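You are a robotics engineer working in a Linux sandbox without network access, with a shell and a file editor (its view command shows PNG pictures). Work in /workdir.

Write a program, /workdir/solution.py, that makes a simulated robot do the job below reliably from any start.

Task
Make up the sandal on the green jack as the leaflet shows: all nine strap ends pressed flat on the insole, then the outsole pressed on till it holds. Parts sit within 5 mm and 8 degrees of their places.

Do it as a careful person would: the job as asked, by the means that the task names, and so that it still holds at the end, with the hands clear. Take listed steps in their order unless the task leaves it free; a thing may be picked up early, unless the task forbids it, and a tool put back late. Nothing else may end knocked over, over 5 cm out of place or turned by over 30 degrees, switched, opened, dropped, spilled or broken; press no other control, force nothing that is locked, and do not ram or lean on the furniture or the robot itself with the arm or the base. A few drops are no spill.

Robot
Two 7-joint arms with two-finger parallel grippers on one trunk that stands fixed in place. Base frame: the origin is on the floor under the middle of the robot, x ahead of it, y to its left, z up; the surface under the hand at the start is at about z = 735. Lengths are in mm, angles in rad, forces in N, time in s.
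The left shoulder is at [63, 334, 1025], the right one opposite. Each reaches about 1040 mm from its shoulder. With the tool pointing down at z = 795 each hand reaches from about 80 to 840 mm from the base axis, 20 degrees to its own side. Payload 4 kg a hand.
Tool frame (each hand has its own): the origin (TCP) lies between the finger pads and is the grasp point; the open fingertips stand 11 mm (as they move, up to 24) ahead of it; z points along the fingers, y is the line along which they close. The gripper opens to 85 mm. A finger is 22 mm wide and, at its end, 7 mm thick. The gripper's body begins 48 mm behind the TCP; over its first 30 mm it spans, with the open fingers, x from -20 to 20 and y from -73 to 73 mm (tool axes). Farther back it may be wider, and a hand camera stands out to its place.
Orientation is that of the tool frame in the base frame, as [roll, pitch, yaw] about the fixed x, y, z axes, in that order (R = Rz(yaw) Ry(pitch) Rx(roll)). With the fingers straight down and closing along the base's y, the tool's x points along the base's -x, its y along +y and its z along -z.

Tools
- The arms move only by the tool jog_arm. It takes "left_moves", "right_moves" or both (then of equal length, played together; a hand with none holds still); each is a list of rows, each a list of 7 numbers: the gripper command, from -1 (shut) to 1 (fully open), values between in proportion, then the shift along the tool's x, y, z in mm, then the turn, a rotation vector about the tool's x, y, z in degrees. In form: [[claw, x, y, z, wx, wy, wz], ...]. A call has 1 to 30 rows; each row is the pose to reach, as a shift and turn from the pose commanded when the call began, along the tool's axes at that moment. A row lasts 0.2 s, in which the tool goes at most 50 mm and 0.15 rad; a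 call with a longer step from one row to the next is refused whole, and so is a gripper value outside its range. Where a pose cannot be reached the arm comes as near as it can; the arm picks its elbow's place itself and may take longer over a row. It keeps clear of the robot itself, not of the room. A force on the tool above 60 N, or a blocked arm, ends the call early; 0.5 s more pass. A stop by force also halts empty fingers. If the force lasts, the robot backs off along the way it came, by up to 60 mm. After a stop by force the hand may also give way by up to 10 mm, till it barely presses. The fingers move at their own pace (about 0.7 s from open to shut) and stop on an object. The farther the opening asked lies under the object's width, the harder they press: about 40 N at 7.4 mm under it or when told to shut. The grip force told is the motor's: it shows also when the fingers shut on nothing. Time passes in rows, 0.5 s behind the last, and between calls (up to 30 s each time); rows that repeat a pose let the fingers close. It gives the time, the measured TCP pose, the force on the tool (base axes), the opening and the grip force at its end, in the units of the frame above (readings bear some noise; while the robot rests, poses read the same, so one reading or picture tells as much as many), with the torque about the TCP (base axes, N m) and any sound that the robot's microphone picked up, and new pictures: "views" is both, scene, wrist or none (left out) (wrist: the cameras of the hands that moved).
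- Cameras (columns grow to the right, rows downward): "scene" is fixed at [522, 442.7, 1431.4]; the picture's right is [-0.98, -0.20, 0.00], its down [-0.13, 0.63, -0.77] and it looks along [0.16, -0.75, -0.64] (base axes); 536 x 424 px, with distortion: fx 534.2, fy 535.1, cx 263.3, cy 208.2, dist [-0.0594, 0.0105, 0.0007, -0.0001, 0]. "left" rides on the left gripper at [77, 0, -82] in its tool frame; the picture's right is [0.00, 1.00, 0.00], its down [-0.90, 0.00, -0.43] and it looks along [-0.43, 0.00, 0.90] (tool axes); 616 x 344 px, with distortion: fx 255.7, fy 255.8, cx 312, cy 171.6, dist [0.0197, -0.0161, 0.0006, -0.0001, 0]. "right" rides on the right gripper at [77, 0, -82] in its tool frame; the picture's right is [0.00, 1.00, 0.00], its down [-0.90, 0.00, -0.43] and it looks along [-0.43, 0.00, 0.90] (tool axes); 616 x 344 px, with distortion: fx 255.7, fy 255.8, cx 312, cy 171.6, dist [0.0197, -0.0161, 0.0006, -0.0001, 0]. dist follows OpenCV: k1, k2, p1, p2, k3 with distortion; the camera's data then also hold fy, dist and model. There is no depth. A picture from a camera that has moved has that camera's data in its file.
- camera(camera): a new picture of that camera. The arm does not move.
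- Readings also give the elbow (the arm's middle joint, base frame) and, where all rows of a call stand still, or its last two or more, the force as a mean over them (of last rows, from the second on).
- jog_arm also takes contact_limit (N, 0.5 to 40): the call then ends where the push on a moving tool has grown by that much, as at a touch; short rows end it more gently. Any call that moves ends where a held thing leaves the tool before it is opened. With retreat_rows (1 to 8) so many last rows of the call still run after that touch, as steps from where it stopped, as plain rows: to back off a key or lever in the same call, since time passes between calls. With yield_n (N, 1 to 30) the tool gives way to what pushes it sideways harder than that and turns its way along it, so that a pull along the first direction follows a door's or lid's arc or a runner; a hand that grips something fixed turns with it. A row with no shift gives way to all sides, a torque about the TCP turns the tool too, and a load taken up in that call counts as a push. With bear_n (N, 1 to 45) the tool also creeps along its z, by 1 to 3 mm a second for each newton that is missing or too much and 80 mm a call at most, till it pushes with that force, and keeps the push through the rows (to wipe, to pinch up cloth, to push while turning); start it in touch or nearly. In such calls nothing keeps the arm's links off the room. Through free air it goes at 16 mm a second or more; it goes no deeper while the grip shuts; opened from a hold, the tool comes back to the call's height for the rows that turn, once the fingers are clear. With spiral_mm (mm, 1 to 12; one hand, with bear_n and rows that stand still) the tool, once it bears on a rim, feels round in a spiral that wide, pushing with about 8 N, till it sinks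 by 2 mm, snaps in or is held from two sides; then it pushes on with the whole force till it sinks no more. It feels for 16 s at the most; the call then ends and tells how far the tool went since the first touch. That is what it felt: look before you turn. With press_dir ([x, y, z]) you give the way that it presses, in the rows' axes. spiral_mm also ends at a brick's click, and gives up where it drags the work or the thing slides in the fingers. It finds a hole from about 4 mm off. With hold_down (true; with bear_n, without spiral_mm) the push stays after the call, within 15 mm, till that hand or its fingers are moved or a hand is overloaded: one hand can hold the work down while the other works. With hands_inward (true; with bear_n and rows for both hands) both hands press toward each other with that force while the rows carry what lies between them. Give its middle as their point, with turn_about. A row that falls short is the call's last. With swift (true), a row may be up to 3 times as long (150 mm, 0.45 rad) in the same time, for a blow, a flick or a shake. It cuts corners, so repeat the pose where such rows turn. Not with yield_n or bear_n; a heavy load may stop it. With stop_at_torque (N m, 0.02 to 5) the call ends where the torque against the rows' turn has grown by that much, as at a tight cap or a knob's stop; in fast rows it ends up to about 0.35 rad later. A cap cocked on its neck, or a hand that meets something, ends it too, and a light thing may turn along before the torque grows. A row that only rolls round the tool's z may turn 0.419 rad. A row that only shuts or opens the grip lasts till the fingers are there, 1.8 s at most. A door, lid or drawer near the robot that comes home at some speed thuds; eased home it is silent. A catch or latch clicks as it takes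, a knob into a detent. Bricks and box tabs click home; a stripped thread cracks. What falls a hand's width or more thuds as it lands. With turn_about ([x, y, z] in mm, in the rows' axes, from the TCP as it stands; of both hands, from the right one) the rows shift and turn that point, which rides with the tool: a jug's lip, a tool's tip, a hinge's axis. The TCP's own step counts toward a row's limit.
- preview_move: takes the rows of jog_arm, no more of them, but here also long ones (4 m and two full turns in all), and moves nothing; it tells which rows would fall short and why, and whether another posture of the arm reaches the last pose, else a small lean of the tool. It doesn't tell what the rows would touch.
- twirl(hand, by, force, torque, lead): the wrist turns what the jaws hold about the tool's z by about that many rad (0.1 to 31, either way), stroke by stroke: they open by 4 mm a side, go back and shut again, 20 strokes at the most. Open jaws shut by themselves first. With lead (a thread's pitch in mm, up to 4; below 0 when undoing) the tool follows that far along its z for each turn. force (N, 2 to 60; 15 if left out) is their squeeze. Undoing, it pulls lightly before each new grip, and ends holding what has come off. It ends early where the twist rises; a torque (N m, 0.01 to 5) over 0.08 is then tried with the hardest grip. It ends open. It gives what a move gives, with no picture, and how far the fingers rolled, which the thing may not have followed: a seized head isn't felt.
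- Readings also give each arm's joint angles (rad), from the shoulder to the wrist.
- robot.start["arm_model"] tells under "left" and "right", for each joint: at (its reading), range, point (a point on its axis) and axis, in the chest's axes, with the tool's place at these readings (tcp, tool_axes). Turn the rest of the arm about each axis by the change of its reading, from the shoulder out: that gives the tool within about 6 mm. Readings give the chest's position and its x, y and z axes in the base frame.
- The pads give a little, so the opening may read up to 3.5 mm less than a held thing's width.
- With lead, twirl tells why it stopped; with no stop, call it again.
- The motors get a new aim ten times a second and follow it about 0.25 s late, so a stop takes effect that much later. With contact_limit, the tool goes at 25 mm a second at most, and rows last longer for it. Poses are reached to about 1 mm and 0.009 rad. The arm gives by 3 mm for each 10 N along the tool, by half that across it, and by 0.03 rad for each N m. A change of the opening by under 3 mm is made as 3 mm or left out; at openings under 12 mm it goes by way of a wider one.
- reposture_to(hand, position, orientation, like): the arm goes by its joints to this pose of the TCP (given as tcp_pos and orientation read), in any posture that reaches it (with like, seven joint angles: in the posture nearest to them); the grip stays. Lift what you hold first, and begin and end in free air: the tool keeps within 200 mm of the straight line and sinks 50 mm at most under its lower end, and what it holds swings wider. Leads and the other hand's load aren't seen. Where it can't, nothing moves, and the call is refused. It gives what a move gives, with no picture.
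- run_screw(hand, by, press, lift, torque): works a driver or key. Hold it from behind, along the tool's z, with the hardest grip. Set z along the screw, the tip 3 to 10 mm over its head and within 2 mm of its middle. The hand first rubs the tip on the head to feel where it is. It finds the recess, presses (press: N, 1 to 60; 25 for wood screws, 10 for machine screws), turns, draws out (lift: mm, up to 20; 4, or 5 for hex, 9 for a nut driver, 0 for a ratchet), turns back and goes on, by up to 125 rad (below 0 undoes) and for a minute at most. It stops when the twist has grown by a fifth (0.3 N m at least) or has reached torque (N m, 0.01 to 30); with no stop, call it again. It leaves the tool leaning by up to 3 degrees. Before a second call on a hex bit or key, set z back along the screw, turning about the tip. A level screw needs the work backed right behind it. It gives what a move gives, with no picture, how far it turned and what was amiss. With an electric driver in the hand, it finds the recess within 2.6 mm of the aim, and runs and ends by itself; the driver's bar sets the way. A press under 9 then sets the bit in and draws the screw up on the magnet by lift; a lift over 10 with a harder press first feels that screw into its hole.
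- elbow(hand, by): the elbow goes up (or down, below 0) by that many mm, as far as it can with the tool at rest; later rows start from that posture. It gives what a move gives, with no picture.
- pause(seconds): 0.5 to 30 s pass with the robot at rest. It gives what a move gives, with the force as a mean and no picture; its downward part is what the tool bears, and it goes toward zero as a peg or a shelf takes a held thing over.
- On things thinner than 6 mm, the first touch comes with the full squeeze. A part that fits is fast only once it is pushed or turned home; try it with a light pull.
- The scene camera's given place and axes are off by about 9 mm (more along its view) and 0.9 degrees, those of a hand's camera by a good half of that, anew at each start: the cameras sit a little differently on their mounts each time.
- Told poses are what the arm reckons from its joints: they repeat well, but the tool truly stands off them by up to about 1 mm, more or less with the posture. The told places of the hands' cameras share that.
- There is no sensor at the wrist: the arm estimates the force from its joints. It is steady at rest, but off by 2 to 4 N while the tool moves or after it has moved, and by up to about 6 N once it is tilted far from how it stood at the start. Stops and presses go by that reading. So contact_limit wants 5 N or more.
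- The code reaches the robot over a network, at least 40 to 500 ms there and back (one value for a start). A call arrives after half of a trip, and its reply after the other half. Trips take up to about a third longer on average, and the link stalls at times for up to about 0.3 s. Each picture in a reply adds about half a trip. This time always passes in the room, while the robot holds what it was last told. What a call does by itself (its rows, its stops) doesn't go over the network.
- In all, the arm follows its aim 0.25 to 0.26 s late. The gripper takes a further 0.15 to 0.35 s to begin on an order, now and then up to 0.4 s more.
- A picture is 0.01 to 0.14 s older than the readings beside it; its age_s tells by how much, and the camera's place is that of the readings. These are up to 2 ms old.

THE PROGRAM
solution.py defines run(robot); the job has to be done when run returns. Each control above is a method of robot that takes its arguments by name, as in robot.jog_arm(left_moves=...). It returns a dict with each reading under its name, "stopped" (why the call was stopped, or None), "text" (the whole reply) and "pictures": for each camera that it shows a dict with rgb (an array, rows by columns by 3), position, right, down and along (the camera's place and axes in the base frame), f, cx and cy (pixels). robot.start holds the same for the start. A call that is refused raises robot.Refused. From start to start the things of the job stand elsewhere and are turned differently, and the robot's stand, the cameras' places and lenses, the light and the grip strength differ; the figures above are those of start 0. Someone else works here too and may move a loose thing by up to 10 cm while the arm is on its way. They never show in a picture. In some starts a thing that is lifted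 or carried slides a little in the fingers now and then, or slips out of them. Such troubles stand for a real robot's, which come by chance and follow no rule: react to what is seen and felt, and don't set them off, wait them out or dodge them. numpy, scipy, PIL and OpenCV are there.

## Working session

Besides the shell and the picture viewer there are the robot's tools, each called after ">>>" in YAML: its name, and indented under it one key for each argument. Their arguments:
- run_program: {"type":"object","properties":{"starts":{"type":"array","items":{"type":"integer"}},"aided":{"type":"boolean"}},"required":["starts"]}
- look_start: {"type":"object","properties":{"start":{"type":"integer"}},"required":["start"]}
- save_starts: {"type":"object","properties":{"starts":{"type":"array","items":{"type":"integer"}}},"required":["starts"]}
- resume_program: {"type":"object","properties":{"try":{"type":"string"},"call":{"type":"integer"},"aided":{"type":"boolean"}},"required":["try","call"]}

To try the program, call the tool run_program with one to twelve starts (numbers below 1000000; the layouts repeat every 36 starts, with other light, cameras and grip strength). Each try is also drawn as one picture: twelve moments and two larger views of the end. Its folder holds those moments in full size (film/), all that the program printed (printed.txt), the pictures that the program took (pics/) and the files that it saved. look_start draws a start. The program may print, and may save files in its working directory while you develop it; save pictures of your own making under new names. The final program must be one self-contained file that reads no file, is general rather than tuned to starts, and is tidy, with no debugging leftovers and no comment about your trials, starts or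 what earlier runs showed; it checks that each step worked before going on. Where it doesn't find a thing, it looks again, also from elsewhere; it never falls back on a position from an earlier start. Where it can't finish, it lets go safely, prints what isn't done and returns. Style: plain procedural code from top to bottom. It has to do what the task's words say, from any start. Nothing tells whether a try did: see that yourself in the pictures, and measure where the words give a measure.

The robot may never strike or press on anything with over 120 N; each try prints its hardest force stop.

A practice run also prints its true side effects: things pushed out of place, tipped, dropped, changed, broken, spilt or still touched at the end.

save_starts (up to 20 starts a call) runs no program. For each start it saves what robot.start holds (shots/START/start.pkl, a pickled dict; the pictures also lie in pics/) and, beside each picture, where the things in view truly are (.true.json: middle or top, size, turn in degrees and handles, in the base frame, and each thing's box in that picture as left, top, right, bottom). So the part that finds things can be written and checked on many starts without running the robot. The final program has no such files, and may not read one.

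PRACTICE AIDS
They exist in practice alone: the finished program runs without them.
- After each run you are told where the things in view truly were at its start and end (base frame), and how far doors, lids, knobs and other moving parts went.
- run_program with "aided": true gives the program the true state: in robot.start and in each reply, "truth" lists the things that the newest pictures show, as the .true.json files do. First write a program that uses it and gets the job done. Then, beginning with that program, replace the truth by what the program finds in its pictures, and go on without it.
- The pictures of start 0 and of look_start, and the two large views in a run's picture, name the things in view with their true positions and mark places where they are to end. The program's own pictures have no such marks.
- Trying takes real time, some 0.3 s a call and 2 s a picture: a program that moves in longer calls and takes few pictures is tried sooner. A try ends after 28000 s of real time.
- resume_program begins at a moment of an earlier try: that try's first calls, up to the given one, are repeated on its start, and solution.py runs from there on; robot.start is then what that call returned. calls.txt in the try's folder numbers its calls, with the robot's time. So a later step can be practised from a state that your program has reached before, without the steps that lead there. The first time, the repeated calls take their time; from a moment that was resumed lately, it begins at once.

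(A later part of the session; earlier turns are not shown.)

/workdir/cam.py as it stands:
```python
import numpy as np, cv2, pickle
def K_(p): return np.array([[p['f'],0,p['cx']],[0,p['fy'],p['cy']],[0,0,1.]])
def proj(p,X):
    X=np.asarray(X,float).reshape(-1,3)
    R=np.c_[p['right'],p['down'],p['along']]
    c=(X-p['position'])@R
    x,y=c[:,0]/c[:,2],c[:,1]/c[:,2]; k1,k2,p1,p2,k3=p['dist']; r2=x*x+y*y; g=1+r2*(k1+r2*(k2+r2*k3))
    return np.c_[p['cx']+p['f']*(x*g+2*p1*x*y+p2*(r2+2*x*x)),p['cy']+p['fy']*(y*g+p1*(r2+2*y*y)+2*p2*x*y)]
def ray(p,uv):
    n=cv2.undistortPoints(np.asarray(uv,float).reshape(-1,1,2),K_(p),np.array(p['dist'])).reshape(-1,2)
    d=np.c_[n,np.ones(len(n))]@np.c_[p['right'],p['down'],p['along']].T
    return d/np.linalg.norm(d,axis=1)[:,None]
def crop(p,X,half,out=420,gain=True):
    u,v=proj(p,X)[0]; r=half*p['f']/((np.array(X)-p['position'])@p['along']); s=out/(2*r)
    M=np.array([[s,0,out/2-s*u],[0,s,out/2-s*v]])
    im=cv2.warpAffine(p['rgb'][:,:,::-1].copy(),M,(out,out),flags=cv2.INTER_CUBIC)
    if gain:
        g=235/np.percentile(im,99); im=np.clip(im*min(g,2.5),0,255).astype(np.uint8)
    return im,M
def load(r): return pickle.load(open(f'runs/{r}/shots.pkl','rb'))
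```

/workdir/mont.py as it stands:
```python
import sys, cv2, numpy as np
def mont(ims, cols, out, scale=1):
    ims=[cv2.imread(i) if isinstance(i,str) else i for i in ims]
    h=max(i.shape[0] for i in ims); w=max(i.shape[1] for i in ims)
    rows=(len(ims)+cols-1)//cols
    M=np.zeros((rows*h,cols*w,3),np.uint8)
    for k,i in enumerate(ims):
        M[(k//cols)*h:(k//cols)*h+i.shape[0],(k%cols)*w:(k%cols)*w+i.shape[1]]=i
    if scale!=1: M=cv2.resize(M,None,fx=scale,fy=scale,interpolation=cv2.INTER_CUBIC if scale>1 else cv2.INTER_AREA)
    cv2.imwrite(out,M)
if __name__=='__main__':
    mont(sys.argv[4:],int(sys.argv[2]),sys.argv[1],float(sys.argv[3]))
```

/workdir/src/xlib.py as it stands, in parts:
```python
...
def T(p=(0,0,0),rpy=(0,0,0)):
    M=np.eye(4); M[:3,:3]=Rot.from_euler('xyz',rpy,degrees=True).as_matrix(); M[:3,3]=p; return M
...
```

>>> run_program:
  starts: [1,4,9,16,20,23,31,32,34,10]
  aided: true

```text
start 1: the program ran to its end; ended at 119 s after 60 calls; force stops 0; side effects: none; picture: runs/020_start1/film.png
truly, at the start (base frame, mm): moulded upper middle [734.0, -162.0, 771.0], turned -117.0 degrees; drilled last middle [507.0, -213.0, 786.0], turned 27.0 degrees; cemented insole middle [793.0, -228.0, 749.0], turned -89.0 degrees; filled outsole middle [782.0, -6.0, 742.0], turned -88.0 degrees; toe rest middle [603.0, 27.0, 753.0], turned 2.0 degrees; peg block middle [487.0, -224.0, 753.0], turned 27.0 degrees; polishing cloth middle [564.0, 314.0, 755.0], its own corners [[537.0, 432.0, 738.0], [561.0, 332.0, 736.0], [659.0, 211.0, 736.0], [516.0, 352.0, 748.0]], 20% lying open; eighth strap end middle [723.0, -159.0, 828.0], turned to 125.0 degrees (shut 0.0, open 125.0); left footbed middle [604.0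, -424.0, 750.0], turned 2.0 degrees; rib rest middle [604.0, -424.0, 741.0], turned 2.0 degrees; sixth strap end middle [696.0, -211.0, 793.0], turned to 125.0 degrees (shut 0.0, open 125.0); fifth strap end middle [701.0, -230.0, 778.0], turned to 125.0 degrees (shut 0.0, open 125.0)
truly, at the end (base frame, mm): moulded upper middle [734.0, -162.0, 771.0], turned -117.0 degrees; drilled last middle [507.0, -213.0, 786.0], turned 27.0 degrees; cemented insole middle [793.0, -228.0, 749.0], turned -89.0 degrees; filled outsole middle [782.0, -6.0, 742.0], turned -88.0 degrees; polishing cloth middle [564.0, 314.0, 755.0], its own corners [[537.0, 432.0, 738.0], [561.0, 332.0, 736.0], [659.0, 211.0, 736.0], [516.0, 352.0, 748.0]], 20% lying open; peg block middle [487.0, -224.0, 753.0], turned 27.0 degrees; left footbed middle [604.0, -424.0, 750.0], turned 2.0 degrees; rib rest middle [604.0, -424.0, 741.0], turned 2.0 degrees; left tread sole middle [608.0, -524.0, 742.0], turned 2.0 degrees; wax stick middle [690.0, 521.0, 764.0], turned -88.0 degrees; seventh strap end middle [702.0, -191.0, 807.0], turned to 125.0 degrees (shut 0.0, open 125.0); left toe strap middle [733.0, -413.0, 759.0], turned 2.0 degrees
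truly, parts that move: eighth strap end turns from 0 (shut) to 125 (open) degrees: 125 at the start, 125 to 125 on the way, 125 at the end; sixth strap end turns from 0 (shut) to 125 (open) degrees: 125 at the start, 125 to 125 on the way, 125 at the end; fifth strap end turns from 0 (shut) to 125 (open) degrees: 125 at the start, 125 to 125 on the way, 125 at the end; fourth strap end turns from 0 (shut) to 125 (open) degrees: 125 at the start, 125 to 125 on the way, 125 at the end; third strap end turns from 0 (shut) to 125 (open) degrees: 124.2 at the start, 124.2 to 124.2 on the way, 124.2 at the end; second strap end turns from 0 (shut) to 125 (open) degrees: 125 at the start, 125 to 125 on the way, 125 at the end; first strap end turns from 0 (shut) to 125 (open) degrees: 125 at the start, 125 to 125 on the way, 125 at the end; seventh strap end turns from 0 (shut) to 125 (open) degrees: 125 at the start, 125 to 125 on the way, 125 at the end
None t 30.1 left None at [ 692.1  167.8 1014.1] err [ 0.5  2.2  0.5 -0.1  0.1  0.1] F [-0.9, 0.6, 0.5] gap 85.1 0.1 None
jack [ 588. -116.  775.]

start 4: the program ran to its end; ended at 106 s after 60 calls; force stops 0; side effects: none; picture: runs/020_start4/film.png
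truly, at the start (base frame, mm): moulded upper middle [540.0, -59.0, 770.0], turned 27.0 degrees; drilled last middle [577.0, -268.0, 786.0], turned 33.0 degrees; cemented insole middle [753.0, -289.0, 749.0], turned -68.0 degrees; filled outsole middle [821.0, -36.0, 742.0], turned 105.0 degrees; ninth strap end middle [534.0, -45.0, 827.0], turned to 125.0 degrees (shut 0.0, open 125.0); peg block middle [558.0, -281.0, 753.0], turned 33.0 degrees; left footbed middle [642.0, -423.0, 750.0], turned 1.0 degrees; first strap end middle [560.0, -26.0, 811.0], turned to 125.0 degrees (shut 0.0, open 125.0); rib rest middle [641.0, -423.0, 741.0], turned 1.0 degrees; second strap end middle [579.0, -17.0, 800.0], turned to 125.0 degrees (shut 0.0, open 125.0); third strap end middle [599.0, -10.0, 787.0], turned to 125.0 degrees (shut 0.0, open 125.0); left tread sole middle [644.0, -523.0, 742.0], turned 1.0 degrees; eighth strap end middle [551.0, -103.0, 806.0], turned to 125.0 degrees (shut 0.0, open 125.0); toe rest middle [560.0, 3.0, 753.0], turned 0.0 degrees; fourth strap end middle [621.0, -25.0, 770.0], turned to 125.0 degrees (shut 0.0, open 125.0); seventh strap end middle [586.0, -89.0, 783.0], turned to 124.7 degrees (shut 0.0, open 125.0)
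truly, at the end (base frame, mm): moulded upper middle [540.0, -59.0, 770.0], turned 27.0 degrees; drilled last middle [577.0, -268.0, 786.0], turned 33.0 degrees; cemented insole middle [753.0, -289.0, 749.0], turned -68.0 degrees; filled outsole middle [821.0, -36.0, 742.0], turned 105.0 degrees; peg block middle [558.0, -281.0, 753.0], turned 33.0 degrees; polishing cloth middle [615.0, 316.0, 755.0], its own corners [[590.0, 433.0, 738.0], [613.0, 333.0, 736.0], [708.0, 211.0, 736.0], [567.0, 354.0, 748.0]], 20% lying open; left footbed middle [642.0, -423.0, 750.0], turned 1.0 degrees; eighth strap end middle [551.0, -103.0, 806.0], turned to 125.0 degrees (shut 0.0, open 125.0); ninth strap end middle [534.0, -45.0, 827.0], turned to 125.0 degrees (shut 0.0, open 125.0); left tread sole middle [644.0, -523.0, 742.0], turned 1.0 degrees; seventh strap end middle [586.0, -89.0, 783.0], turned to 124.7 degrees (shut 0.0, open 125.0)
truly, parts that move: ninth strap end turns from 0 (shut) to 125 (open) degrees: 125 at the start, 125 to 125 on the way, 125 at the end; first strap end turns from 0 (shut) to 125 (open) degrees: 125 at the start, 125 to 125 on the way, 125 at the end; second strap end turns from 0 (shut) to 125 (open) degrees: 125 at the start, 125 to 125 on the way, 125 at the end; third strap end turns from 0 (shut) to 125 (open) degrees: 125 at the start, 125 to 125 on the way, 125 at the end; eighth strap end turns from 0 (shut) to 125 (open) degrees: 125 at the start, 125 to 125 on the way, 125 at the end; fourth strap end turns from 0 (shut) to 125 (open) degrees: 125 at the start, 125 to 125 on the way, 125 at the end; seventh strap end turns from 0 (shut) to 125 (open) degrees: 124.7 at the start, 124.7 to 124.7 on the way, 124.7 at the end;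 sixth strap end turns from 0 (shut) to 125 (open) degrees: 125 at the start, 125 to 125 on the way, 125 at the end
jack [ 648. -120.  775.]
None t 60.3 left None at [761.1 -33.6 882.1] err [-0.2  2.7 -2.2  0.   0.3  0.1] F [-1.1, 2.0, 1.9] gap 85.1 0.0 None

start 9: the program ran to its end; ended at 105 s after 61 calls; force stops 0; side effects: none; picture: runs/020_start9/film.png
truly, at the start (base frame, mm): moulded upper middle [516.0, -135.0, 766.0], turned -122.0 degrees; drilled last middle [534.0, -333.0, 786.0], turned -25.0 degrees; cemented insole middle [782.0, -316.0, 749.0], turned -89.0 degrees; filled outsole middle [745.0, -134.0, 742.0], turned -73.0 degrees; ninth strap end middle [507.0, -122.0, 823.0], turned to 125.0 degrees (shut 0.0, open 125.0); first strap end middle [492.0, -154.0, 814.0], turned to 125.0 degrees (shut 0.0, open 125.0); second strap end middle [480.0, -172.0, 806.0], turned to 125.0 degrees (shut 0.0, open 125.0); eighth strap end middle [485.0, -87.0, 774.0], turned to 125.0 degrees (shut 0.0, open 125.0); peg block middle [513.0, -324.0, 753.0], turned -25.0 degrees; third strap end middle [467.0, -190.0, 794.0], turned to 125.0 degrees (shut 0.0, open 125.0); seventh strap end middle [463.0, -120.0, 755.0], turned to 125.0 degrees (shut 0.0, open 125.0); sixth strap end middle [453.0, -142.0, 750.0], turned to 125.0 degrees (shut 0.0, open 125.0); fourth strap end middle [449.0, -192.0, 769.0], turned to 125.0 degrees (shut 0.0, open 125.0); fifth strap end middle [447.0, -166.0, 753.0], turned to 125.0 degrees (shut 0.0, open 125.0); left footbed middle [643.0, -515.0, 750.0], turned 10.0 degrees; rib rest middle [642.0, -515.0, 741.0], turned 10.0 degrees
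truly, at the end (base frame, mm): moulded upper middle [516.0, -135.0, 766.0], turned -122.0 degrees; drilled last middle [534.0, -333.0, 786.0], turned -25.0 degrees; cemented insole middle [782.0, -316.0, 749.0], turned -89.0 degrees; filled outsole middle [745.0, -134.0, 742.0], turned -73.0 degrees; third strap end middle [467.0, -190.0, 794.0], turned to 125.0 degrees (shut 0.0, open 125.0); peg block middle [513.0, -324.0, 753.0], turned -25.0 degrees; second strap end middle [480.0, -172.0, 806.0], turned to 125.0 degrees (shut 0.0, open 125.0); fourth strap end middle [449.0, -192.0, 769.0], turned to 125.0 degrees (shut 0.0, open 125.0); first strap end middle [492.0, -154.0, 814.0], turned to 125.0 degrees (shut 0.0, open 125.0); polishing cloth middle [499.0, 210.0, 755.0], its own corners [[456.0, 322.0, 738.0], [494.0, 227.0, 736.0], [608.0, 121.0, 736.0], [446.0, 241.0, 748.0]], 20% lying open; wax stick middle [594.0, 432.0, 764.0], turned -80.0 degrees; ninth strap end middle [507.0, -122.0, 823.0], turned to 125.0 degrees (shut 0.0, open 125.0); fifth strap end middle [447.0, -166.0, 753.0], turned to 125.0 degrees (shut 0.0, open 125.0); cream jar middle [582.0, 501.0, 755.0], turned 100.0 degrees; sixth strap end middle [453.0, -142.0, 750.0], turned to 125.0 degrees (shut 0.0, open 125.0); seventh strap end middle [463.0, -120.0, 755.0], turned to 125.0 degrees (shut 0.0, open 125.0)
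truly, parts that move: ninth strap end turns from 0 (shut) to 125 (open) degrees: 125 at the start, 125 to 125 on the way, 125 at the end; first strap end turns from 0 (shut) to 125 (open) degrees: 125 at the start, 125 to 125 on the way, 125 at the end; second strap end turns from 0 (shut) to 125 (open) degrees: 125 at the start, 125 to 125 on the way, 125 at the end; eighth strap end turns from 0 (shut) to 125 (open) degrees: 125 at the start, 125 to 125 on the way, 125 at the end; third strap end turns from 0 (shut) to 125 (open) degrees: 125 at the start, 125 to 125 on the way, 125 at the end; seventh strap end turns from 0 (shut) to 125 (open) degrees: 125 at the start, 125 to 125 on the way, 125 at the end; sixth strap end turns from 0 (shut) to 125 (open) degrees: 125 at the start, 125 to 125 on the way, 125 at the end; fourth strap end turns from 0 (shut) to 125 (open) degrees: 125 at the start, 125 to 125 on the way, 125 at the end
None t 29.1 left None at [ 691.   167.8 1014.3] err [-0.5  2.2 -0.   0.4 -0.2  0.2] F [-1.7, -0.1, -1.3] gap 85.1 0.1 None
jack [ 612. -204.  775.]

start 16: the program ran to its end; ended at 111 s after 60 calls; force stops 0; side effects: none; picture: runs/020_start16/film.png
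truly, at the start (base frame, mm): moulded upper middle [490.0, 148.0, 763.0], turned -129.0 degrees; drilled last middle [529.0, -234.0, 786.0], turned 31.0 degrees; cemented insole middle [770.0, -109.0, 749.0], turned -71.0 degrees; filled outsole middle [774.0, 69.0, 742.0], turned -80.0 degrees; ninth strap end middle [483.0, 178.0, 814.0], turned to 125.0 degrees (shut 0.0, open 125.0); first strap end middle [462.0, 148.0, 812.0], turned to 125.0 degrees (shut 0.0, open 125.0); second strap end middle [448.0, 130.0, 809.0], turned to 125.0 degrees (shut 0.0, open 125.0); third strap end middle [431.0, 113.0, 801.0], turned to 125.0 degrees (shut 0.0, open 125.0); fourth strap end middle [414.0, 107.0, 776.0], turned to 125.0 degrees (shut 0.0, open 125.0); eighth strap end middle [468.0, 202.0, 756.0], turned to 125.0 degrees (shut 0.0, open 125.0); seventh strap end middle [441.0, 169.0, 745.0], turned to 125.0 degrees (shut 0.0, open 125.0); fifth strap end middle [417.0, 128.0, 754.0], turned to 125.0 degrees (shut 0.0, open 125.0); sixth strap end middle [427.0, 149.0, 745.0], turned to 125.0 degrees (shut 0.0, open 125.0); toe rest middle [611.0, 119.0, 753.0], turned 14.0 degrees; peg block middle [510.0, -246.0, 753.0], turned 31.0 degrees; polishing cloth middle [514.0, 366.0, 755.0], its own corners [[476.0, 480.0, 738.0], [510.0, 383.0, 736.0], [618.0, 272.0, 736.0], [462.0, 399.0, 748.0]], 20% lying open
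truly, at the end (base frame, mm): moulded upper middle [490.0, 148.0, 763.0], turned -129.0 degrees; drilled last middle [529.0, -234.0, 786.0], turned 31.0 degrees; cemented insole middle [770.0, -109.0, 749.0], turned -71.0 degrees; filled outsole middle [774.0, 69.0, 742.0], turned -80.0 degrees; polishing cloth middle [514.0, 366.0, 755.0], its own corners [[476.0, 480.0, 738.0], [510.0, 383.0, 736.0], [618.0, 272.0, 736.0], [462.0, 399.0, 748.0]], 20% lying open; peg block middle [510.0, -246.0, 753.0], turned 31.0 degrees; third strap end middle [431.0, 113.0, 801.0], turned to 125.0 degrees (shut 0.0, open 125.0); fourth strap end middle [414.0, 107.0, 776.0], turned to 125.0 degrees (shut 0.0, open 125.0); left footbed middle [623.0, -365.0, 750.0], turned 8.0 degrees; rib rest middle [623.0, -365.0, 741.0], turned 8.0 degrees; left tread sole middle [637.0, -464.0, 742.0], turned 8.0 degrees; wax stick middle [620.0, 583.0, 764.0], turned -82.0 degrees; cream jar middle [611.0, 653.0, 755.0], turned 98.0 degrees
truly, parts that move: ninth strap end turns from 0 (shut) to 125 (open) degrees: 125 at the start, 125 to 125 on the way, 125 at the end; first strap end turns from 0 (shut) to 125 (open) degrees: 125 at the start, 125 to 125 on the way, 125 at the end; second strap end turns from 0 (shut) to 125 (open) degrees: 125 at the start, 125 to 125 on the way, 125 at the end; third strap end turns from 0 (shut) to 125 (open) degrees: 125 at the start, 125 to 125 on the way, 125 at the end; fourth strap end turns from 0 (shut) to 125 (open) degrees: 125 at the start, 125 to 125 on the way, 125 at the end; eighth strap end turns from 0 (shut) to 125 (open) degrees: 125 at the start, 125 to 125 on the way, 125 at the end; seventh strap end turns from 0 (shut) to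 125 (open) degrees: 125 at the start, 125 to 125 on the way, 125 at the end; fifth strap end turns from 0 (shut) to 125 (open) degrees: 125 at the start, 125 to 125 on the way, 125 at the end
jack [588. -56. 775.]
None t 36.6 left None at [536.8 -57.5 908.4] err [-2.9  1.5  0.2 -0.3 -0.4 -0.2] F [-0.4, 1.5, -0.1] gap 85.3 0.0 None
None t 73.4 left None at [ 380.5  379.8 1027. ] err [ 0.5  0.2  3.  -0.2  0.1 -0. ] F [0.6, -0.1, 0.2] gap 85.3 0.0 None

start 20: the program ran to its end; ended at 95 s after 61 calls; force stops 0; side effects: none; picture: runs/020_start20/film.png
truly, at the start (base frame, mm): moulded upper middle [542.0, -225.0, 769.0], turned -5.0 degrees; drilled last middle [605.0, -413.0, 786.0], turned 0.0 degrees; cemented insole middle [794.0, -368.0, 749.0], turned -100.0 degrees; filled outsole middle [688.0, -447.0, 742.0], turned 78.0 degrees; ninth strap end middle [519.0, -189.0, 811.0], turned to 125.0 degrees (shut 0.0, open 125.0); first strap end middle [556.0, -188.0, 810.0], turned to 125.0 degrees (shut 0.0, open 125.0); second strap end middle [579.0, -190.0, 810.0], turned to 125.0 degrees (shut 0.0, open 125.0); eighth strap end middle [513.0, -253.0, 811.0], turned to 125.0 degrees (shut 0.0, open 125.0); third strap end middle [603.0, -196.0, 810.0], turned to 125.0 degrees (shut 0.0, open 125.0); seventh strap end middle [556.0, -261.0, 810.0], turned to 125.0 degrees (shut 0.0, open 125.0); sixth strap end middle [581.0, -259.0, 810.0], turned to 125.0 degrees (shut 0.0, open 125.0); fourth strap end middle [620.0, -222.0, 810.0], turned to 125.0 degrees (shut 0.0, open 125.0); fifth strap end middle [603.0, -247.0, 810.0], turned to 125.0 degrees (shut 0.0, open 125.0); left footbed middle [564.0, -599.0, 750.0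], turned -8.0 degrees; rib rest middle [563.0, -599.0, 741.0], turned -8.0 degrees; toe rest middle [646.0, -156.0, 753.0], turned -8.0 degrees
truly, at the end (base frame, mm): moulded upper middle [542.0, -225.0, 769.0], turned -5.0 degrees; drilled last middle [605.0, -413.0, 786.0], turned 0.0 degrees; cemented insole middle [794.0, -368.0, 749.0], turned -100.0 degrees; filled outsole middle [688.0, -447.0, 742.0], turned 78.0 degrees; eighth strap end middle [513.0, -253.0, 811.0], turned to 125.0 degrees (shut 0.0, open 125.0); seventh strap end middle [556.0, -261.0, 810.0], turned to 125.0 degrees (shut 0.0, open 125.0); sixth strap end middle [581.0, -259.0, 810.0], turned to 125.0 degrees (shut 0.0, open 125.0); ninth strap end middle [519.0, -189.0, 811.0], turned to 125.0 degrees (shut 0.0, open 125.0); fifth strap end middle [603.0, -247.0, 810.0], turned to 125.0 degrees (shut 0.0, open 125.0); first strap end middle [556.0, -188.0, 810.0], turned to 125.0 degrees (shut 0.0, open 125.0); peg block middle [582.0, -414.0, 753.0], turned 0.0 degrees; second strap end middle [579.0, -190.0, 810.0], turned to 125.0 degrees (shut 0.0, open 125.0); fourth strap end middle [620.0, -222.0, 810.0], turned to 125.0 degrees (shut 0.0, open 125.0); third strap end middle [603.0, -196.0, 810.0], turned to 125.0 degrees (shut 0.0, open 125.0); left footbed middle [564.0, -599.0, 750.0], turned -8.0 degrees; rib rest middle [563.0, -599.0, 741.0], turned -8.0 degrees
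truly, parts that move: ninth strap end turns from 0 (shut) to 125 (open) degrees: 125 at the start, 125 to 125 on the way, 125 at the end; first strap end turns from 0 (shut) to 125 (open) degrees: 125 at the start, 125 to 125 on the way, 125 at the end; second strap end turns from 0 (shut) to 125 (open) degrees: 125 at the start, 125 to 125 on the way, 125 at the end; eighth strap end turns from 0 (shut) to 125 (open) degrees: 125 at the start, 125 to 125 on the way, 125 at the end; third strap end turns from 0 (shut) to 125 (open) degrees: 125 at the start, 125 to 125 on the way, 125 at the end; seventh strap end turns from 0 (shut) to 125 (open) degrees: 125 at the start, 125 to 125 on the way, 125 at the end; sixth strap end turns from 0 (shut) to 125 (open) degrees: 125 at the start, 125 to 125 on the way, 125 at the end; fourth strap end turns from 0 (shut) to 125 (open) degrees: 125 at the start, 125 to 125 on the way, 125 at the end
jack [ 636. -304.  775.]
None t 46.7 left None at [ 559.4 -292.1  889.9] err [ 15.  -11.9   5.    1.1  -9.7 -20.1] F [-2.6, 1.8, -1.5] gap 85.3 0.1 None

start 23: the program ran to its end; ended at 103 s after 60 calls; force stops 0; side effects: none; picture: runs/020_start23/film.png
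truly, at the start (base frame, mm): moulded upper middle [534.0, 24.0, 765.0], turned 144.0 degrees; drilled last middle [666.0, -249.0, 786.0], turned 43.0 degrees; cemented insole middle [816.0, -235.0, 749.0], turned -88.0 degrees; filled outsole middle [749.0, 11.0, 742.0], turned -81.0 degrees; ninth strap end middle [558.0, 34.0, 818.0], turned to 125.0 degrees (shut 0.0, open 125.0); first strap end middle [527.0, 53.0, 813.0], turned to 125.0 degrees (shut 0.0, open 125.0); second strap end middle [509.0, 66.0, 808.0], turned to 125.0 degrees (shut 0.0, open 125.0); third strap end middle [491.0, 81.0, 798.0], turned to 125.0 degrees (shut 0.0, open 125.0); fourth strap end middle [487.0, 98.0, 773.0], turned to 125.0 degrees (shut 0.0, open 125.0); eighth strap end middle [586.0, 49.0, 762.0], turned to 125.0 degrees (shut 0.0, open 125.0); fifth strap end middle [510.0, 96.0, 753.0], turned to 125.0 degrees (shut 0.0, open 125.0); seventh strap end middle [553.0, 74.0, 748.0], turned to 125.0 degrees (shut 0.0, open 125.0); sixth strap end middle [532.0, 87.0, 746.0], turned to 125.0 degrees (shut 0.0, open 125.0); peg block middle [650.0, -265.0, 753.0], turned 43.0 degrees; toe rest middle [565.0, -53.0, 753.0], turned 27.0 degrees; polishing cloth middle [549.0, 279.0, 755.0], its own corners [[509.0, 392.0, 738.0], [545.0, 296.0, 736.0], [656.0, 188.0, 736.0], [497.0, 311.0, 748.0]], 20% lying open
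truly, at the end (base frame, mm): moulded upper middle [534.0, 24.0, 765.0], turned 144.0 degrees; drilled last middle [666.0, -249.0, 786.0], turned 43.0 degrees; cemented insole middle [816.0, -235.0, 749.0], turned -88.0 degrees; filled outsole middle [749.0, 11.0, 742.0], turned -81.0 degrees; polishing cloth middle [549.0, 279.0, 755.0], its own corners [[509.0, 392.0, 738.0], [545.0, 296.0, 736.0], [656.0, 188.0, 736.0], [497.0, 311.0, 748.0]], 20% lying open; wax stick middle [650.0, 499.0, 764.0], turned -81.0 degrees; fifth strap end middle [510.0, 96.0, 753.0], turned to 125.0 degrees (shut 0.0, open 125.0); left footbed middle [677.0, -449.0, 750.0], turned 9.0 degrees; cream jar middle [638.0, 568.0, 755.0], turned 99.0 degrees; sixth strap end middle [532.0, 87.0, 746.0], turned to 125.0 degrees (shut 0.0, open 125.0); seventh strap end middle [553.0, 74.0, 748.0], turned to 125.0 degrees (shut 0.0, open 125.0)
truly, parts that move: ninth strap end turns from 0 (shut) to 125 (open) degrees: 125 at the start, 125 to 125 on the way, 125 at the end; first strap end turns from 0 (shut) to 125 (open) degrees: 125 at the start, 125 to 125 on the way, 125 at the end; second strap end turns from 0 (shut) to 125 (open) degrees: 125 at the start, 125 to 125 on the way, 125 at the end; third strap end turns from 0 (shut) to 125 (open) degrees: 125 at the start, 125 to 125 on the way, 125 at the end; fourth strap end turns from 0 (shut) to 125 (open) degrees: 125 at the start, 125 to 125 on the way, 125 at the end; eighth strap end turns from 0 (shut) to 125 (open) degrees: 125 at the start, 125 to 125 on the way, 125 at the end; fifth strap end turns from 0 (shut) to 125 (open) degrees: 125 at the start, 125 to 125 on the way, 125 at the end; seventh strap end turns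 from 0 (shut) to 125 (open) degrees: 125 at the start, 125 to 125 on the way, 125 at the end
None t 20.9 right None at [ 472.5 -129.1 1012.6] err [ 0.4 -0.9  2.   0.   0.1 -0. ] F [0.3, 0.4, 1.3] gap 85.2 0.0 None
jack [ 632. -152.  775.]
None t 59.0 left None at [700.4   8.8 879.7] err [-0.2  2.2  0.3 -0.1 -0.   0.5] F [-0.2, 0.1, -1.5] gap 85.2 0.0 None

start 31: the program ran to its end; ended at 113 s after 60 calls; force stops 0; side effects: none; picture: runs/020_start31/film.png
truly, at the start (base frame, mm): moulded upper middle [471.0, -41.0, 781.0], turned 20.0 degrees; drilled last middle [619.0, -328.0, 786.0], turned -27.0 degrees; cemented insole middle [747.0, -349.0, 749.0], turned -91.0 degrees; filled outsole middle [788.0, -130.0, 742.0], turned 104.0 degrees; fourth strap end middle [540.0, -6.0, 822.0], turned to 125.0 degrees (shut 0.0, open 125.0); third strap end middle [514.0, 11.0, 822.0], turned to 125.0 degrees (shut 0.0, open 125.0); fifth strap end middle [536.0, -36.0, 822.0], turned to 125.0 degrees (shut 0.0, open 125.0); second strap end middle [489.0, 6.0, 822.0], turned to 125.0 degrees (shut 0.0, open 125.0); sixth strap end middle [521.0, -56.0, 822.0], turned to 125.0 degrees (shut 0.0, open 125.0); first strap end middle [468.0, -2.0, 822.0], turned to 125.0 degrees (shut 0.0, open 125.0); seventh strap end middle [499.0, -68.0, 822.0], turned to 125.0 degrees (shut 0.0, open 125.0); ninth strap end middle [435.0, -19.0, 823.0], turned to 125.0 degrees (shut 0.0, open 125.0); eighth strap end middle [457.0, -79.0, 823.0], turned to 125.0 degrees (shut 0.0, open 125.0); peg block middle [598.0, -318.0, 753.0], turned -27.0 degrees; left footbed middle [578.0, -504.0, 750.0], turned -4.0 degrees; toe rest middle [526.0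, -50.0, 753.0], turned 5.0 degrees
truly, at the end (base frame, mm): moulded upper middle [471.0, -41.0, 781.0], turned 20.0 degrees; drilled last middle [619.0, -328.0, 786.0], turned -27.0 degrees; cemented insole middle [747.0, -349.0, 749.0], turned -91.0 degrees; filled outsole middle [788.0, -130.0, 742.0], turned 104.0 degrees; peg block middle [598.0, -318.0, 753.0], turned -27.0 degrees; left footbed middle [578.0, -504.0, 750.0], turned -4.0 degrees; rib rest middle [578.0, -504.0, 741.0], turned -4.0 degrees; eighth strap end middle [457.0, -79.0, 823.0], turned to 125.0 degrees (shut 0.0, open 125.0); polishing cloth middle [616.0, 234.0, 755.0], its own corners [[602.0, 354.0, 738.0], [615.0, 252.0, 736.0], [700.0, 121.0, 736.0], [572.0, 277.0, 748.0]], 20% lying open; seventh strap end middle [499.0, -68.0, 822.0], turned to 125.0 degrees (shut 0.0, open 125.0); sixth strap end middle [521.0, -56.0, 822.0], turned to 125.0 degrees (shut 0.0, open 125.0); left tread sole middle [572.0, -604.0, 742.0], turned -4.0 degrees; ninth strap end middle [435.0, -19.0, 823.0], turned to 125.0 degrees (shut 0.0, open 125.0); fifth strap end middle [536.0, -36.0, 822.0], turned to 125.0 degrees (shut 0.0, open 125.0); second strap end middle [489.0, 6.0, 822.0], turned to 125.0 degrees (shut 0.0, open 125.0); first strap end middle [468.0, -2.0, 822.0], turned to 125.0 degrees (shut 0.0, open 125.0)
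truly, parts that move: fourth strap end turns from 0 (shut) to 125 (open) degrees: 125 at the start, 125 to 125 on the way, 125 at the end; third strap end turns from 0 (shut) to 125 (open) degrees: 125 at the start, 125 to 125 on the way, 125 at the end; fifth strap end turns from 0 (shut) to 125 (open) degrees: 125 at the start, 125 to 125 on the way, 125 at the end; second strap end turns from 0 (shut) to 125 (open) degrees: 125 at the start, 125 to 125 on the way, 125 at the end; sixth strap end turns from 0 (shut) to 125 (open) degrees: 125 at the start, 125 to 125 on the way, 125 at the end; first strap end turns from 0 (shut) to 125 (open) degrees: 125 at the start, 125 to 125 on the way, 125 at the end; seventh strap end turns from 0 (shut) to 125 (open) degrees: 125 at the start, 125 to 125 on the way, 125 at the end; ninth strap end turns from 0 (shut) to 125 (open) degrees: 125 at the start, 125 to 125 on the way, 125 at the end
None t 24.3 right None at [ 378.4 -379.7 1032.2] err [-1.6 -0.3 -2.2  0.2  0.1  0.3] F [-0.2, 0.0, 0.6] gap 85.1 0.1 None
jack [ 608. -200.  775.]
None t 44.0 left None at [ 582.8 -185.7  912.8] err [-1.4  0.8  2.1 -0.  -0.4 -0.2] F [-0.5, -0.4, -1.7] gap 85.1 0.1 None
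None t 67.3 left None at [ 383.9  380.  1028.8] err [ 3.9  0.   1.2  0.1 -0.3  0.1] F [-0.6, 1.4, -0.8] gap 85.1 0.0 None
None t 103.7 right None at [ 739.  -132.5  880.9] err [-0.2  2.5 -1.   0.4 -0.1 -0. ] F [0.2, -0.6, -1.6] gap 85.1 0.0 None
None t 113.3 right None at [ 380.3 -382.3 1030. ] err [ 0.3  2.3  0.   0.5  0.3 -0.1] F [0.1, -1.2, -0.1] gap 85.1 0.0 None

start 32: the program ran to its end; ended at 119 s after 60 calls; force stops 0; side effects: none; picture: runs/020_start32/film.png
truly, at the start (base frame, mm): moulded upper middle [646.0, 91.0, 769.0], turned -2.0 degrees; drilled last middle [760.0, -78.0, 786.0], turned 7.0 degrees; cemented insole middle [921.0, -35.0, 749.0], turned -67.0 degrees; filled outsole middle [804.0, 253.0, 742.0], turned -58.0 degrees; ninth strap end middle [621.0, 126.0, 811.0], turned to 125.0 degrees (shut 0.0, open 125.0); first strap end middle [658.0, 129.0, 810.0], turned to 125.0 degrees (shut 0.0, open 125.0); polishing cloth middle [488.0, 412.0, 755.0], its own corners [[409.0, 502.0, 738.0], [478.0, 426.0, 736.0], [621.0, 367.0, 736.0], [428.0, 423.0, 748.0]], 20% lying open; second strap end middle [681.0, 129.0, 810.0], turned to 125.0 degrees (shut 0.0, open 125.0); eighth strap end middle [619.0, 61.0, 811.0], turned to 125.0 degrees (shut 0.0, open 125.0); third strap end middle [705.0, 123.0, 810.0], turned to 125.0 degrees (shut 0.0, open 125.0); seventh strap end middle [662.0, 56.0, 810.0], turned to 125.0 degrees (shut 0.0, open 125.0); toe rest middle [663.0, 156.0, 753.0], turned -4.0 degrees; fourth strap end middle [724.0, 99.0, 810.0], turned to 125.0 degrees (shut 0.0, open 125.0); sixth strap end middle [687.0, 60.0, 810.0], turned to 125.0 degrees (shut 0.0, open 125.0)
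truly, at the end (base frame, mm): moulded upper middle [646.0, 91.0, 769.0], turned -2.0 degrees; drilled last middle [760.0, -78.0, 786.0], turned 7.0 degrees; cemented insole middle [921.0, -35.0, 749.0], turned -67.0 degrees; filled outsole middle [804.0, 253.0, 742.0], turned -58.0 degrees; polishing cloth middle [488.0, 412.0, 755.0], its own corners [[409.0, 502.0, 738.0], [478.0, 426.0, 736.0], [621.0, 367.0, 736.0], [428.0, 423.0, 748.0]], 20% lying open; wax stick middle [501.0, 654.0, 764.0], turned -59.0 degrees; ninth strap end middle [621.0, 126.0, 811.0], turned to 125.0 degrees (shut 0.0, open 125.0); first strap end middle [658.0, 129.0, 810.0], turned to 125.0 degrees (shut 0.0, open 125.0); cream jar middle [465.0, 714.0, 755.0], turned 121.0 degrees; second strap end middle [681.0, 129.0, 810.0], turned to 125.0 degrees (shut 0.0, open 125.0)
truly, parts that move: ninth strap end turns from 0 (shut) to 125 (open) degrees: 125 at the start, 125 to 125 on the way, 125 at the end; first strap end turns from 0 (shut) to 125 (open) degrees: 125 at the start, 125 to 125 on the way, 125 at the end; second strap end turns from 0 (shut) to 125 (open) degrees: 125 at the start, 125 to 125 on the way, 125 at the end; eighth strap end turns from 0 (shut) to 125 (open) degrees: 125 at the start, 125 to 125 on the way, 125 at the end; third strap end turns from 0 (shut) to 125 (open) degrees: 125 at the start, 125 to 125 on the way, 125 at the end; seventh strap end turns from 0 (shut) to 125 (open) degrees: 125 at the start, 125 to 125 on the way, 125 at the end; fourth strap end turns from 0 (shut) to 125 (open) degrees: 125 at the start, 125 to 125 on the way, 125 at the end; sixth strap end turns from 0 (shut) to 125 (open) degrees: 125 at the start, 125 to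 125 on the way, 125 at the end
jack [712.  32. 775.]
None t 55.8 left None at [597.8  88.9 903.5] err [0.3 2.1 0.  0.1 0.3 0.4] F [0.0, -1.9, 1.3] gap 85.3 0.0 None
None t 80.9 left None at [820.3 -66.8 882.3] err [ 2.3 -2.6 -0.3  0.2  0.4 -0.6] F [-2.1, -1.8, 1.4] gap 85.3 0.1 None
None t 84.8 left None at [757.  250.7 878. ] err [ 0.8  2.3  2.4 -0.1 -0.1  0.6] F [0.0, -1.1, 1.7] gap 85.3 0.1 None
None t 99.2 right None at [661.2  33.  907.7] err [-2.7 -1.   0.9 -0.1 -0.4 -0. ] F [0.0, -1.4, -0.4] gap 85.3 0.0 None

start 34: the program ran to its end; ended at 106 s after 62 calls; force stops 0; side effects: none; picture: runs/020_start34/film.png
truly, at the start (base frame, mm): moulded upper middle [648.0, -132.0, 781.0], turned -35.0 degrees; drilled last middle [658.0, -426.0, 786.0], turned -21.0 degrees; cemented insole middle [804.0, -341.0, 749.0], turned -95.0 degrees; filled outsole middle [830.0, -133.0, 742.0], turned -85.0 degrees; eighth strap end middle [608.0, -143.0, 823.0], turned to 125.0 degrees (shut 0.0, open 125.0); ninth strap end middle [645.0, -90.0, 823.0], turned to 125.0 degrees (shut 0.0, open 125.0); first strap end middle [678.0, -107.0, 822.0], turned to 125.0 degrees (shut 0.0, open 125.0); seventh strap end middle [642.0, -171.0, 822.0], turned to 125.0 degrees (shut 0.0, open 125.0); sixth strap end middle [665.0, -181.0, 822.0], turned to 125.0 degrees (shut 0.0, open 125.0); second strap end middle [697.0, -120.0, 822.0], turned to 125.0 degrees (shut 0.0, open 125.0); peg block middle [636.0, -418.0, 753.0], turned -21.0 degrees; fifth strap end middle [689.0, -182.0, 822.0], turned to 125.0 degrees (shut 0.0, open 125.0); left footbed middle [584.0, -531.0, 750.0], turned -9.0 degrees; rib rest middle [584.0, -531.0, 741.0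], turned -9.0 degrees; third strap end middle [715.0, -138.0, 822.0], turned to 125.0 degrees (shut 0.0, open 125.0)
truly, at the end (base frame, mm): moulded upper middle [648.0, -132.0, 781.0], turned -35.0 degrees; drilled last middle [658.0, -426.0, 786.0], turned -21.0 degrees; cemented insole middle [804.0, -341.0, 749.0], turned -95.0 degrees; filled outsole middle [830.0, -133.0, 742.0], turned -85.0 degrees; left footbed middle [584.0, -531.0, 750.0], turned -9.0 degrees; rib rest middle [584.0, -531.0, 741.0], turned -9.0 degrees; peg block middle [636.0, -418.0, 753.0], turned -21.0 degrees; eighth strap end middle [608.0, -143.0, 823.0], turned to 125.0 degrees (shut 0.0, open 125.0); seventh strap end middle [642.0, -171.0, 822.0], turned to 125.0 degrees (shut 0.0, open 125.0); sixth strap end middle [665.0, -181.0, 822.0], turned to 125.0 degrees (shut 0.0, open 125.0); fifth strap end middle [689.0, -182.0, 822.0], turned to 125.0 degrees (shut 0.0, open 125.0); left tread sole middle [569.0, -630.0, 742.0], turned -9.0 degrees; ninth strap end middle [645.0, -90.0, 823.0], turned to 125.0 degrees (shut 0.0, open 125.0); fourth strap end middle [716.0, -168.0, 822.0], turned to 125.0 degrees (shut 0.0, open 125.0)
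truly, parts that move: eighth strap end turns from 0 (shut) to 125 (open) degrees: 125 at the start, 125 to 125 on the way, 125 at the end; ninth strap end turns from 0 (shut) to 125 (open) degrees: 125 at the start, 125 to 125 on the way, 125 at the end; first strap end turns from 0 (shut) to 125 (open) degrees: 125 at the start, 125 to 125 on the way, 125 at the end; seventh strap end turns from 0 (shut) to 125 (open) degrees: 125 at the start, 125 to 125 on the way, 125 at the end; sixth strap end turns from 0 (shut) to 125 (open) degrees: 125 at the start, 125 to 125 on the way, 125 at the end; second strap end turns from 0 (shut) to 125 (open) degrees: 125 at the start, 125 to 125 on the way, 125 at the end; fifth strap end turns from 0 (shut) to 125 (open) degrees: 125 at the start, 125 to 125 on the way, 125 at the end; third strap end turns from 0 (shut) to 125 (open) degrees: 125 at the start, 125 to 125 on the way, 125 at the end
jack [ 636. -232.  775.]
None t 56.4 left None at [ 376.4  379.9 1029.9] err [-3.6  0.1  0.1  0.   0.4 -0.3] F [1.0, -0.6, 0.6] gap 85.1 0.1 None
None t 95.1 right None at [ 756.4 -396.1  881.5] err [ 1.  -2.2 -0.3 -0.3 -0.2 -0.2] F [1.0, 0.5, -1.3] gap 85.1 0.1 None
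None t 97.6 right None at [ 782.3 -135.6  879.9] err [ 0.7  2.6  0.3 -0.1 -0.1  0.5] F [1.6, 1.5, -1.9] gap 85.1 0.1 None

start 10: the program ran to its end; ended at 111 s after 60 calls; force stops 0; side effects: none; picture: runs/020_start10/film.png
truly, at the start (base frame, mm): moulded upper middle [437.0, -59.0, 769.0], turned -136.0 degrees; drilled last middle [599.0, -289.0, 786.0], turned 29.0 degrees; cemented insole middle [790.0, -203.0, 749.0], turned -94.0 degrees; filled outsole middle [696.0, -8.0, 742.0], turned 101.0 degrees; eighth strap end middle [412.0, -19.0, 803.0], turned to 125.0 degrees (shut 0.0, open 125.0); ninth strap end middle [443.0, -70.0, 827.0], turned to 125.0 degrees (shut 0.0, open 125.0); seventh strap end middle [385.0, -42.0, 778.0], turned to 125.0 degrees (shut 0.0, open 125.0); first strap end middle [423.0, -96.0, 809.0], turned to 125.0 degrees (shut 0.0, open 125.0); left footbed middle [614.0, -459.0, 750.0], turned 4.0 degrees; rib rest middle [613.0, -459.0, 741.0], turned 4.0 degrees; second strap end middle [409.0, -110.0, 797.0], turned to 125.0 degrees (shut 0.0, open 125.0); sixth strap end middle [372.0, -60.0, 767.0], turned to 125.0 degrees (shut 0.0, open 125.0); peg block middle [580.0, -300.0, 753.0], turned 29.0 degrees; polishing cloth middle [554.0, 278.0, 755.0], its own corners [[524.0, 394.0, 738.0], [551.0, 295.0, 736.0], [652.0, 177.0, 736.0], [505.0, 314.0, 748.0]], 20% lying open; fifth strap end middle [365.0, -83.0, 761.0], turned to 125.0 degrees (shut 0.0, open 125.0); toe rest middle [550.0, -37.0, 753.0], turned 4.0 degrees
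truly, at the end (base frame, mm): moulded upper middle [437.0, -59.0, 769.0], turned -136.0 degrees; drilled last middle [599.0, -289.0, 786.0], turned 29.0 degrees; cemented insole middle [790.0, -203.0, 749.0], turned -94.0 degrees; filled outsole middle [696.0, -8.0, 742.0], turned 101.0 degrees; polishing cloth middle [554.0, 278.0, 755.0], its own corners [[524.0, 394.0, 738.0], [551.0, 295.0, 736.0], [652.0, 177.0, 736.0], [505.0, 314.0, 748.0]], 20% lying open; peg block middle [580.0, -300.0, 753.0], turned 29.0 degrees; second strap end middle [409.0, -110.0, 797.0], turned to 125.0 degrees (shut 0.0, open 125.0); third strap end middle [392.0, -121.0, 782.0], turned to 125.0 degrees (shut 0.0, open 125.0); first strap end middle [423.0, -96.0, 809.0], turned to 125.0 degrees (shut 0.0, open 125.0); ninth strap end middle [443.0, -70.0, 827.0], turned to 125.0 degrees (shut 0.0, open 125.0); fourth strap end middle [369.0, -113.0, 764.0], turned to 125.0 degrees (shut 0.0, open 125.0); left footbed middle [614.0, -459.0, 750.0], turned 4.0 degrees; fifth strap end middle [365.0, -83.0, 761.0], turned to 125.0 degrees (shut 0.0, open 125.0); wax stick middle [674.0, 487.0, 764.0], turned -86.0 degrees; sixth strap end middle [372.0, -60.0, 767.0], turned to 125.0 degrees (shut 0.0, open 125.0); left tread sole middle [621.0, -559.0, 742.0], turned 4.0 degrees
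truly, parts that move: eighth strap end turns from 0 (shut) to 125 (open) degrees: 125 at the start, 125 to 125 on the way, 125 at the end; ninth strap end turns from 0 (shut) to 125 (open) degrees: 125 at the start, 125 to 125 on the way, 125 at the end; seventh strap end turns from 0 (shut) to 125 (open) degrees: 125 at the start, 125 to 125 on the way, 125 at the end; first strap end turns from 0 (shut) to 125 (open) degrees: 125 at the start, 125 to 125 on the way, 125 at the end; second strap end turns from 0 (shut) to 125 (open) degrees: 125 at the start, 125 to 125 on the way, 125 at the end; sixth strap end turns from 0 (shut) to 125 (open) degrees: 125 at the start, 125 to 125 on the way, 125 at the end; fifth strap end turns from 0 (shut) to 125 (open) degrees: 125 at the start, 125 to 125 on the way, 125 at the end; third strap end turns from 0 (shut) to 125 (open) degrees: 125 at the start, 125 to 125 on the way, 125 at the end
jack [ 600. -156.  775.]
None t 106.4 right None at [ 740.8 -258.   881.5] err [-0.5 -2.3 -0.8 -0.1  0.  -0.2] F [0.0, 0.4, -1.4] gap 85.2 0.0 None
```

```bash
cd /workdir && cat > t.py <<'E'
import pickle,numpy as np,cam
u=pickle.load(open('upper.pkl','rb'))
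for k,v in u.items(): print(k,np.round(v,1).tolist())
for d in pickle.load(open('parts2.pkl','rb')):
    for k,v in d.items(): print(k,np.round(v,1).tolist())
for k,v in pickle.load(open('jack_cam.pkl','rb')).items(): print(k,np.round(v,1).tolist())
S=cam.load('020_start4'); print(S[-1]['moulded upper'],S[-1]['toe rest'],S[-1]['peg block'],S[-1]['rib rest']); print({k:v for k,v in S[5].items() if k!='rgb'})
from mont import mont
A=cam.load('018_start29'); B=cam.load('016_start29')
print([(round(p.get('gap',-1))) for p in A],[(round(p.get('gap',-1))) for p in B])
E
python t.py; cat runs/018_start29/calls.txt | head -30
```

```text
pose [405.1, 97.7, 769.4, 0.0, 0.0, -64.7]
left [1.0, -0.8, -6.6, -0.7, -0.2, 0.3]
top [[18.3, 1.2], [12.9, 17.5], [-3.8, 27.0], [-26.5, 26.4], [-48.3, 26.0], [-65.6, 15.8], [-70.5, 1.8], [-66.3, -12.2], [-50.4, -22.6], [-26.6, -26.0], [-2.6, -23.9], [12.6, -14.5]]
bot [[5.2, 1.3], [1.6, 10.5], [-10.3, 17.1], [-26.9, 18.6], [-44.0, 16.3], [-56.2, 11.2], [-60.1, 1.6], [-56.4, -7.6], [-44.4, -13.5], [-27.4, -14.4], [-10.3, -13.5], [1.6, -7.7]]
mid [[14.8, 1.6], [9.6, 13.8], [-5.9, 21.7], [-26.5, 23.2], [-46.7, 20.1], [-60.9, 12.2], [-66.2, 1.1], [-61.0, -9.5], [-46.5, -17.2], [-26.6, -21.4], [-5.9, -19.0], [9.6, -11.0]]
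cz [-33.9, -11.0, 1.6]
rim [[-1.7, -27.3], [20.5, -30.2], [40.6, -26.1], [55.1, -18.1], [70.5, -2.9], [72.4, 10.2], [69.3, 22.7], [51.0, 32.3], [31.2, 34.6], [17.4, 33.5], [-2.6, 25.4]]
rz [17.0, 1.9]
rear [[3.0, -26.0, 3.8], [12.0, -20.5, 0.8], [25.0, -10.6, -2.9], [28.3, 2.0, -0.4], [24.9, 13.3, -1.9], [12.0, 23.1, -0.4], [2.2, 26.3, 4.1]]
keel [[45.3, 3.7, 1.3], [62.5, 8.5, 5.6]]
tee [-8.4, 11.3]
piv [[10.3, 33.7], [32.9, 33.8], [56.6, 29.8], [72.5, 9.6], [59.7, -13.3], [39.9, -26.3], [17.2, -30.4], [-25.9, -25.0], [-25.9, 27.6]]
hd [90.6, 86.6, 70.7, 0.2, -50.1, -65.0, -89.5, -90.7, 90.4]
low [14.4, 15.2, 14.9, 13.3, 15.6, 13.1, 15.4, -13.9, -12.3]
w [12.3, 14.4]
L [14.3, 17.7]
taper [0.7, 1.7, -0.0]
glue [0.2, 1.0, 0.6, 0.6]
zp [34.5]
foot [-0.6, 0.8, 1.0, -0.7, 1.0, 0.9, 0.7, 0.3, 0.3]
pose [638.0, -256.0, 786.5, 0.0, 0.0, -30.0]
rings [[-69.9, 67.3, 4.5, 19.5, 24.3, 27.9, 18.9, 18.0, 17.8, 9.6, -2.8, -12.9, -19.2, -23.1, -25.7, -29.0, -20.4, -7.6], [-73.1, 70.4, 5.1, 18.9, 26.7, 27.5, 18.8, 18.5, 18.1, 9.3, -2.3, -13.5, -22.2, -24.8, -27.9, -30.0, -21.5, -8.7], [-72.5, 63.6, 5.3, 18.3, 25.2, 25.0, 16.2, 15.9, 16.4, 8.5, -3.1, -14.9, -22.7, -24.1, -27.1, -29.5, -21.5, -8.4], [-69.1, 35.2, 0.4, 14.1, 19.8, 21.2, 21.2, 20.6, 17.6, 11.2, -2.0, -15.2, -21.3, -24.1, -25.4, -25.5, -22.0, -14.0], [-63.5, 12.5, -0.3, 11.5, 16.3, 17.0, 16.8, 16.5, 14.0, 8.3, -1.8, -11.5, -16.5, -19.2, -20.5, -20.9, -18.6, -12.5], [-56.8, 2.9, -1.2, 7.1, 10.5, 11.6, 11.7, 10.9, 8.7, 4.8, -2.3, -9.1, -11.9, -12.9, -13.0, -12.9, -12.3, -9.3]]
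pose [794.0, -232.0, 749.0, 0.0, 0.0, -83.0]
o [-70.4, 72.7, 5.6, 19.3, 25.7, 27.7, 18.7, 17.7, 18.0, 10.1, -1.2, -15.2, -23.8, -26.1, -28.8, -32.5, -22.2, -9.4]
w [1.0, 12.6]
pose [747.0, 3.0, 742.3, 0.0, 0.0, -73.0]
o [-75.6, 75.8, 6.4, 21.7, 32.0, 36.0, 28.0, 24.7, 23.4, 15.5, 1.1, -15.9, -25.3, -27.8, -31.1, -34.5, -23.6, -8.4]
z [2.9]
pose [611.3, -92.6, 5.2]
z [735.0]
left [1.0, -0.7, -6.6, -0.6, -0.1, 0.3]
right [3.9, -0.9, 9.5, -0.5, -1.0, 0.7]
plate [88.4, 43.7, 14.0]
block [-71.8, 16.3, 28.5, 49.8]
fence [-44.4, -2.9, -28.7, -23.0, 23.5, 29.3, 56.7]
heel [-68.5, -61.0, -17.6, 18.0]
post [30.3, 41.9, -42.7, -36.3, 36.3, 42.7, 105.4]
toe [41.3, 54.7, -11.4, 11.7, 73.1]
bolt [80.2, 35.9, 17.7, 5.0]
fing [11.0, 11.0, 42.7, 49.3, -25.9, 11.4, 42.6]
{'name': 'moulded upper', 'centre': [540.0, -59.0, 770.0], 'size': [148.0, 73.0, 69.0], 'yaw': 27.0, 'tilt': 35, 'foot_top_z': [695.0, 844.0]} {'name': 'toe rest', 'centre': [560.0, 3.0, 753.0], 'size': [125.0, 56.0, 36.0], 'yaw': 0.0, 'tilt': 0, 'foot_top_z': [735.0, 771.0]} {'name': 'peg block', 'centre': [558.0, -281.0, 753.0], 'size': [85.0, 50.0, 36.0], 'yaw': 33.0, 'tilt': 0, 'foot_top_z': [735.0, 771.0]} {'name': 'rib rest', 'centre': [641.0, -423.0, 741.0], 'size': [85.0, 36.0, 12.0], 'yaw': 1.0, 'tilt': 0, 'foot_top_z': [735.0, 747.0]}
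{'position': array([ 739. , -129. , 1115.3]), 'right': array([ 3.e-04, -1.e+00, -7.e-04]), 'down': array([-9.906e-01, -3.000e-04,  1.369e-01]), 'along': array([-1.369e-01,  6.000e-04, -9.906e-01]), 'f': 255.7, 'cx': 312.0, 'cy': 171.6, 'fy': 255.8, 'dist': array([ 0.0197, -0.0161,  0.0006, -0.0001,  0.    ]), 'model': 'radial', 'age_s': 0.026, 'hand': 'right', 'truth': None, 'tag': 'survey', 'tcp': array([[ 9.53242552e-01, -2.12309845e-03,  3.02198823e-01,
         6.91200000e+02],
       [-1.90648765e-03, -9.99997671e-01, -1.01174567e-03,
        -1.30300000e+02],
       [ 3.02200267e-01,  3.88300698e-04, -9.53244380e-01,
         1.01540000e+03],
       [ 0.00000000e+00,  0.00000000e+00,  0.00000000e+00,
         1.00000000e+00]]), 'gap': 85.1}
[85, 27, 27, 14, 14, 14, 14, 14, 24] [40, 58, 72, 59, 59, 72, 60, 60, 72, 60, 60, 72, 60]
1 6.2 s jog_arm
2 12.2 s jog_arm
3 12.3 s camera
4 17.1 s jog_arm
5 17.2 s camera
6 21.0 s jog_arm
7 21.1 s camera
8 23.4 s jog_arm
9 23.5 s camera
10 24.7 s jog_arm
11 26.2 s jog_arm
12 26.4 s camera
13 29.4 s jog_arm
14 29.5 s camera
15 30.4 s jog_arm
16 32.9 s jog_arm
17 33.1 s camera
18 35.1 s jog_arm
19 35.1 s camera
20 37.2 s jog_arm
21 39.4 s jog_arm
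22 39.5 s camera
```

```bash
cd /workdir && export OMP_NUM_THREADS=1 OPENBLAS_NUM_THREADS=1 && cat > t.py <<'E'
import cam,numpy as np
from mont import mont
ims=[]
for r in ('020_start9','020_start23'):
    S=cam.load(r); T=S[-1]
    for n,k,half in (('outsole','filled outsole',85),('insole','cemented insole',85)):
        for p in [p for p in S[:-1] if p.get('tag')==n][1:]: ims.append(cam.crop(p,T[k]['centre'],half,400)[0])
S=cam.load('020_start16'); T=S[-1]
for p in [p for p in S[:-1] if p.get('tag')=='jack'][:4]: ims.append(cam.crop(p,T['toe rest']['centre'],85,400)[0])
mont(ims,4,'v/a.png')
E
python t.py
```

```text
/workdir/cam.py:18: RuntimeWarning: divide by zero encountered in scalar divide
  g=235/np.percentile(im,99); im=np.clip(im*min(g,2.5),0,255).astype(np.uint8)
```

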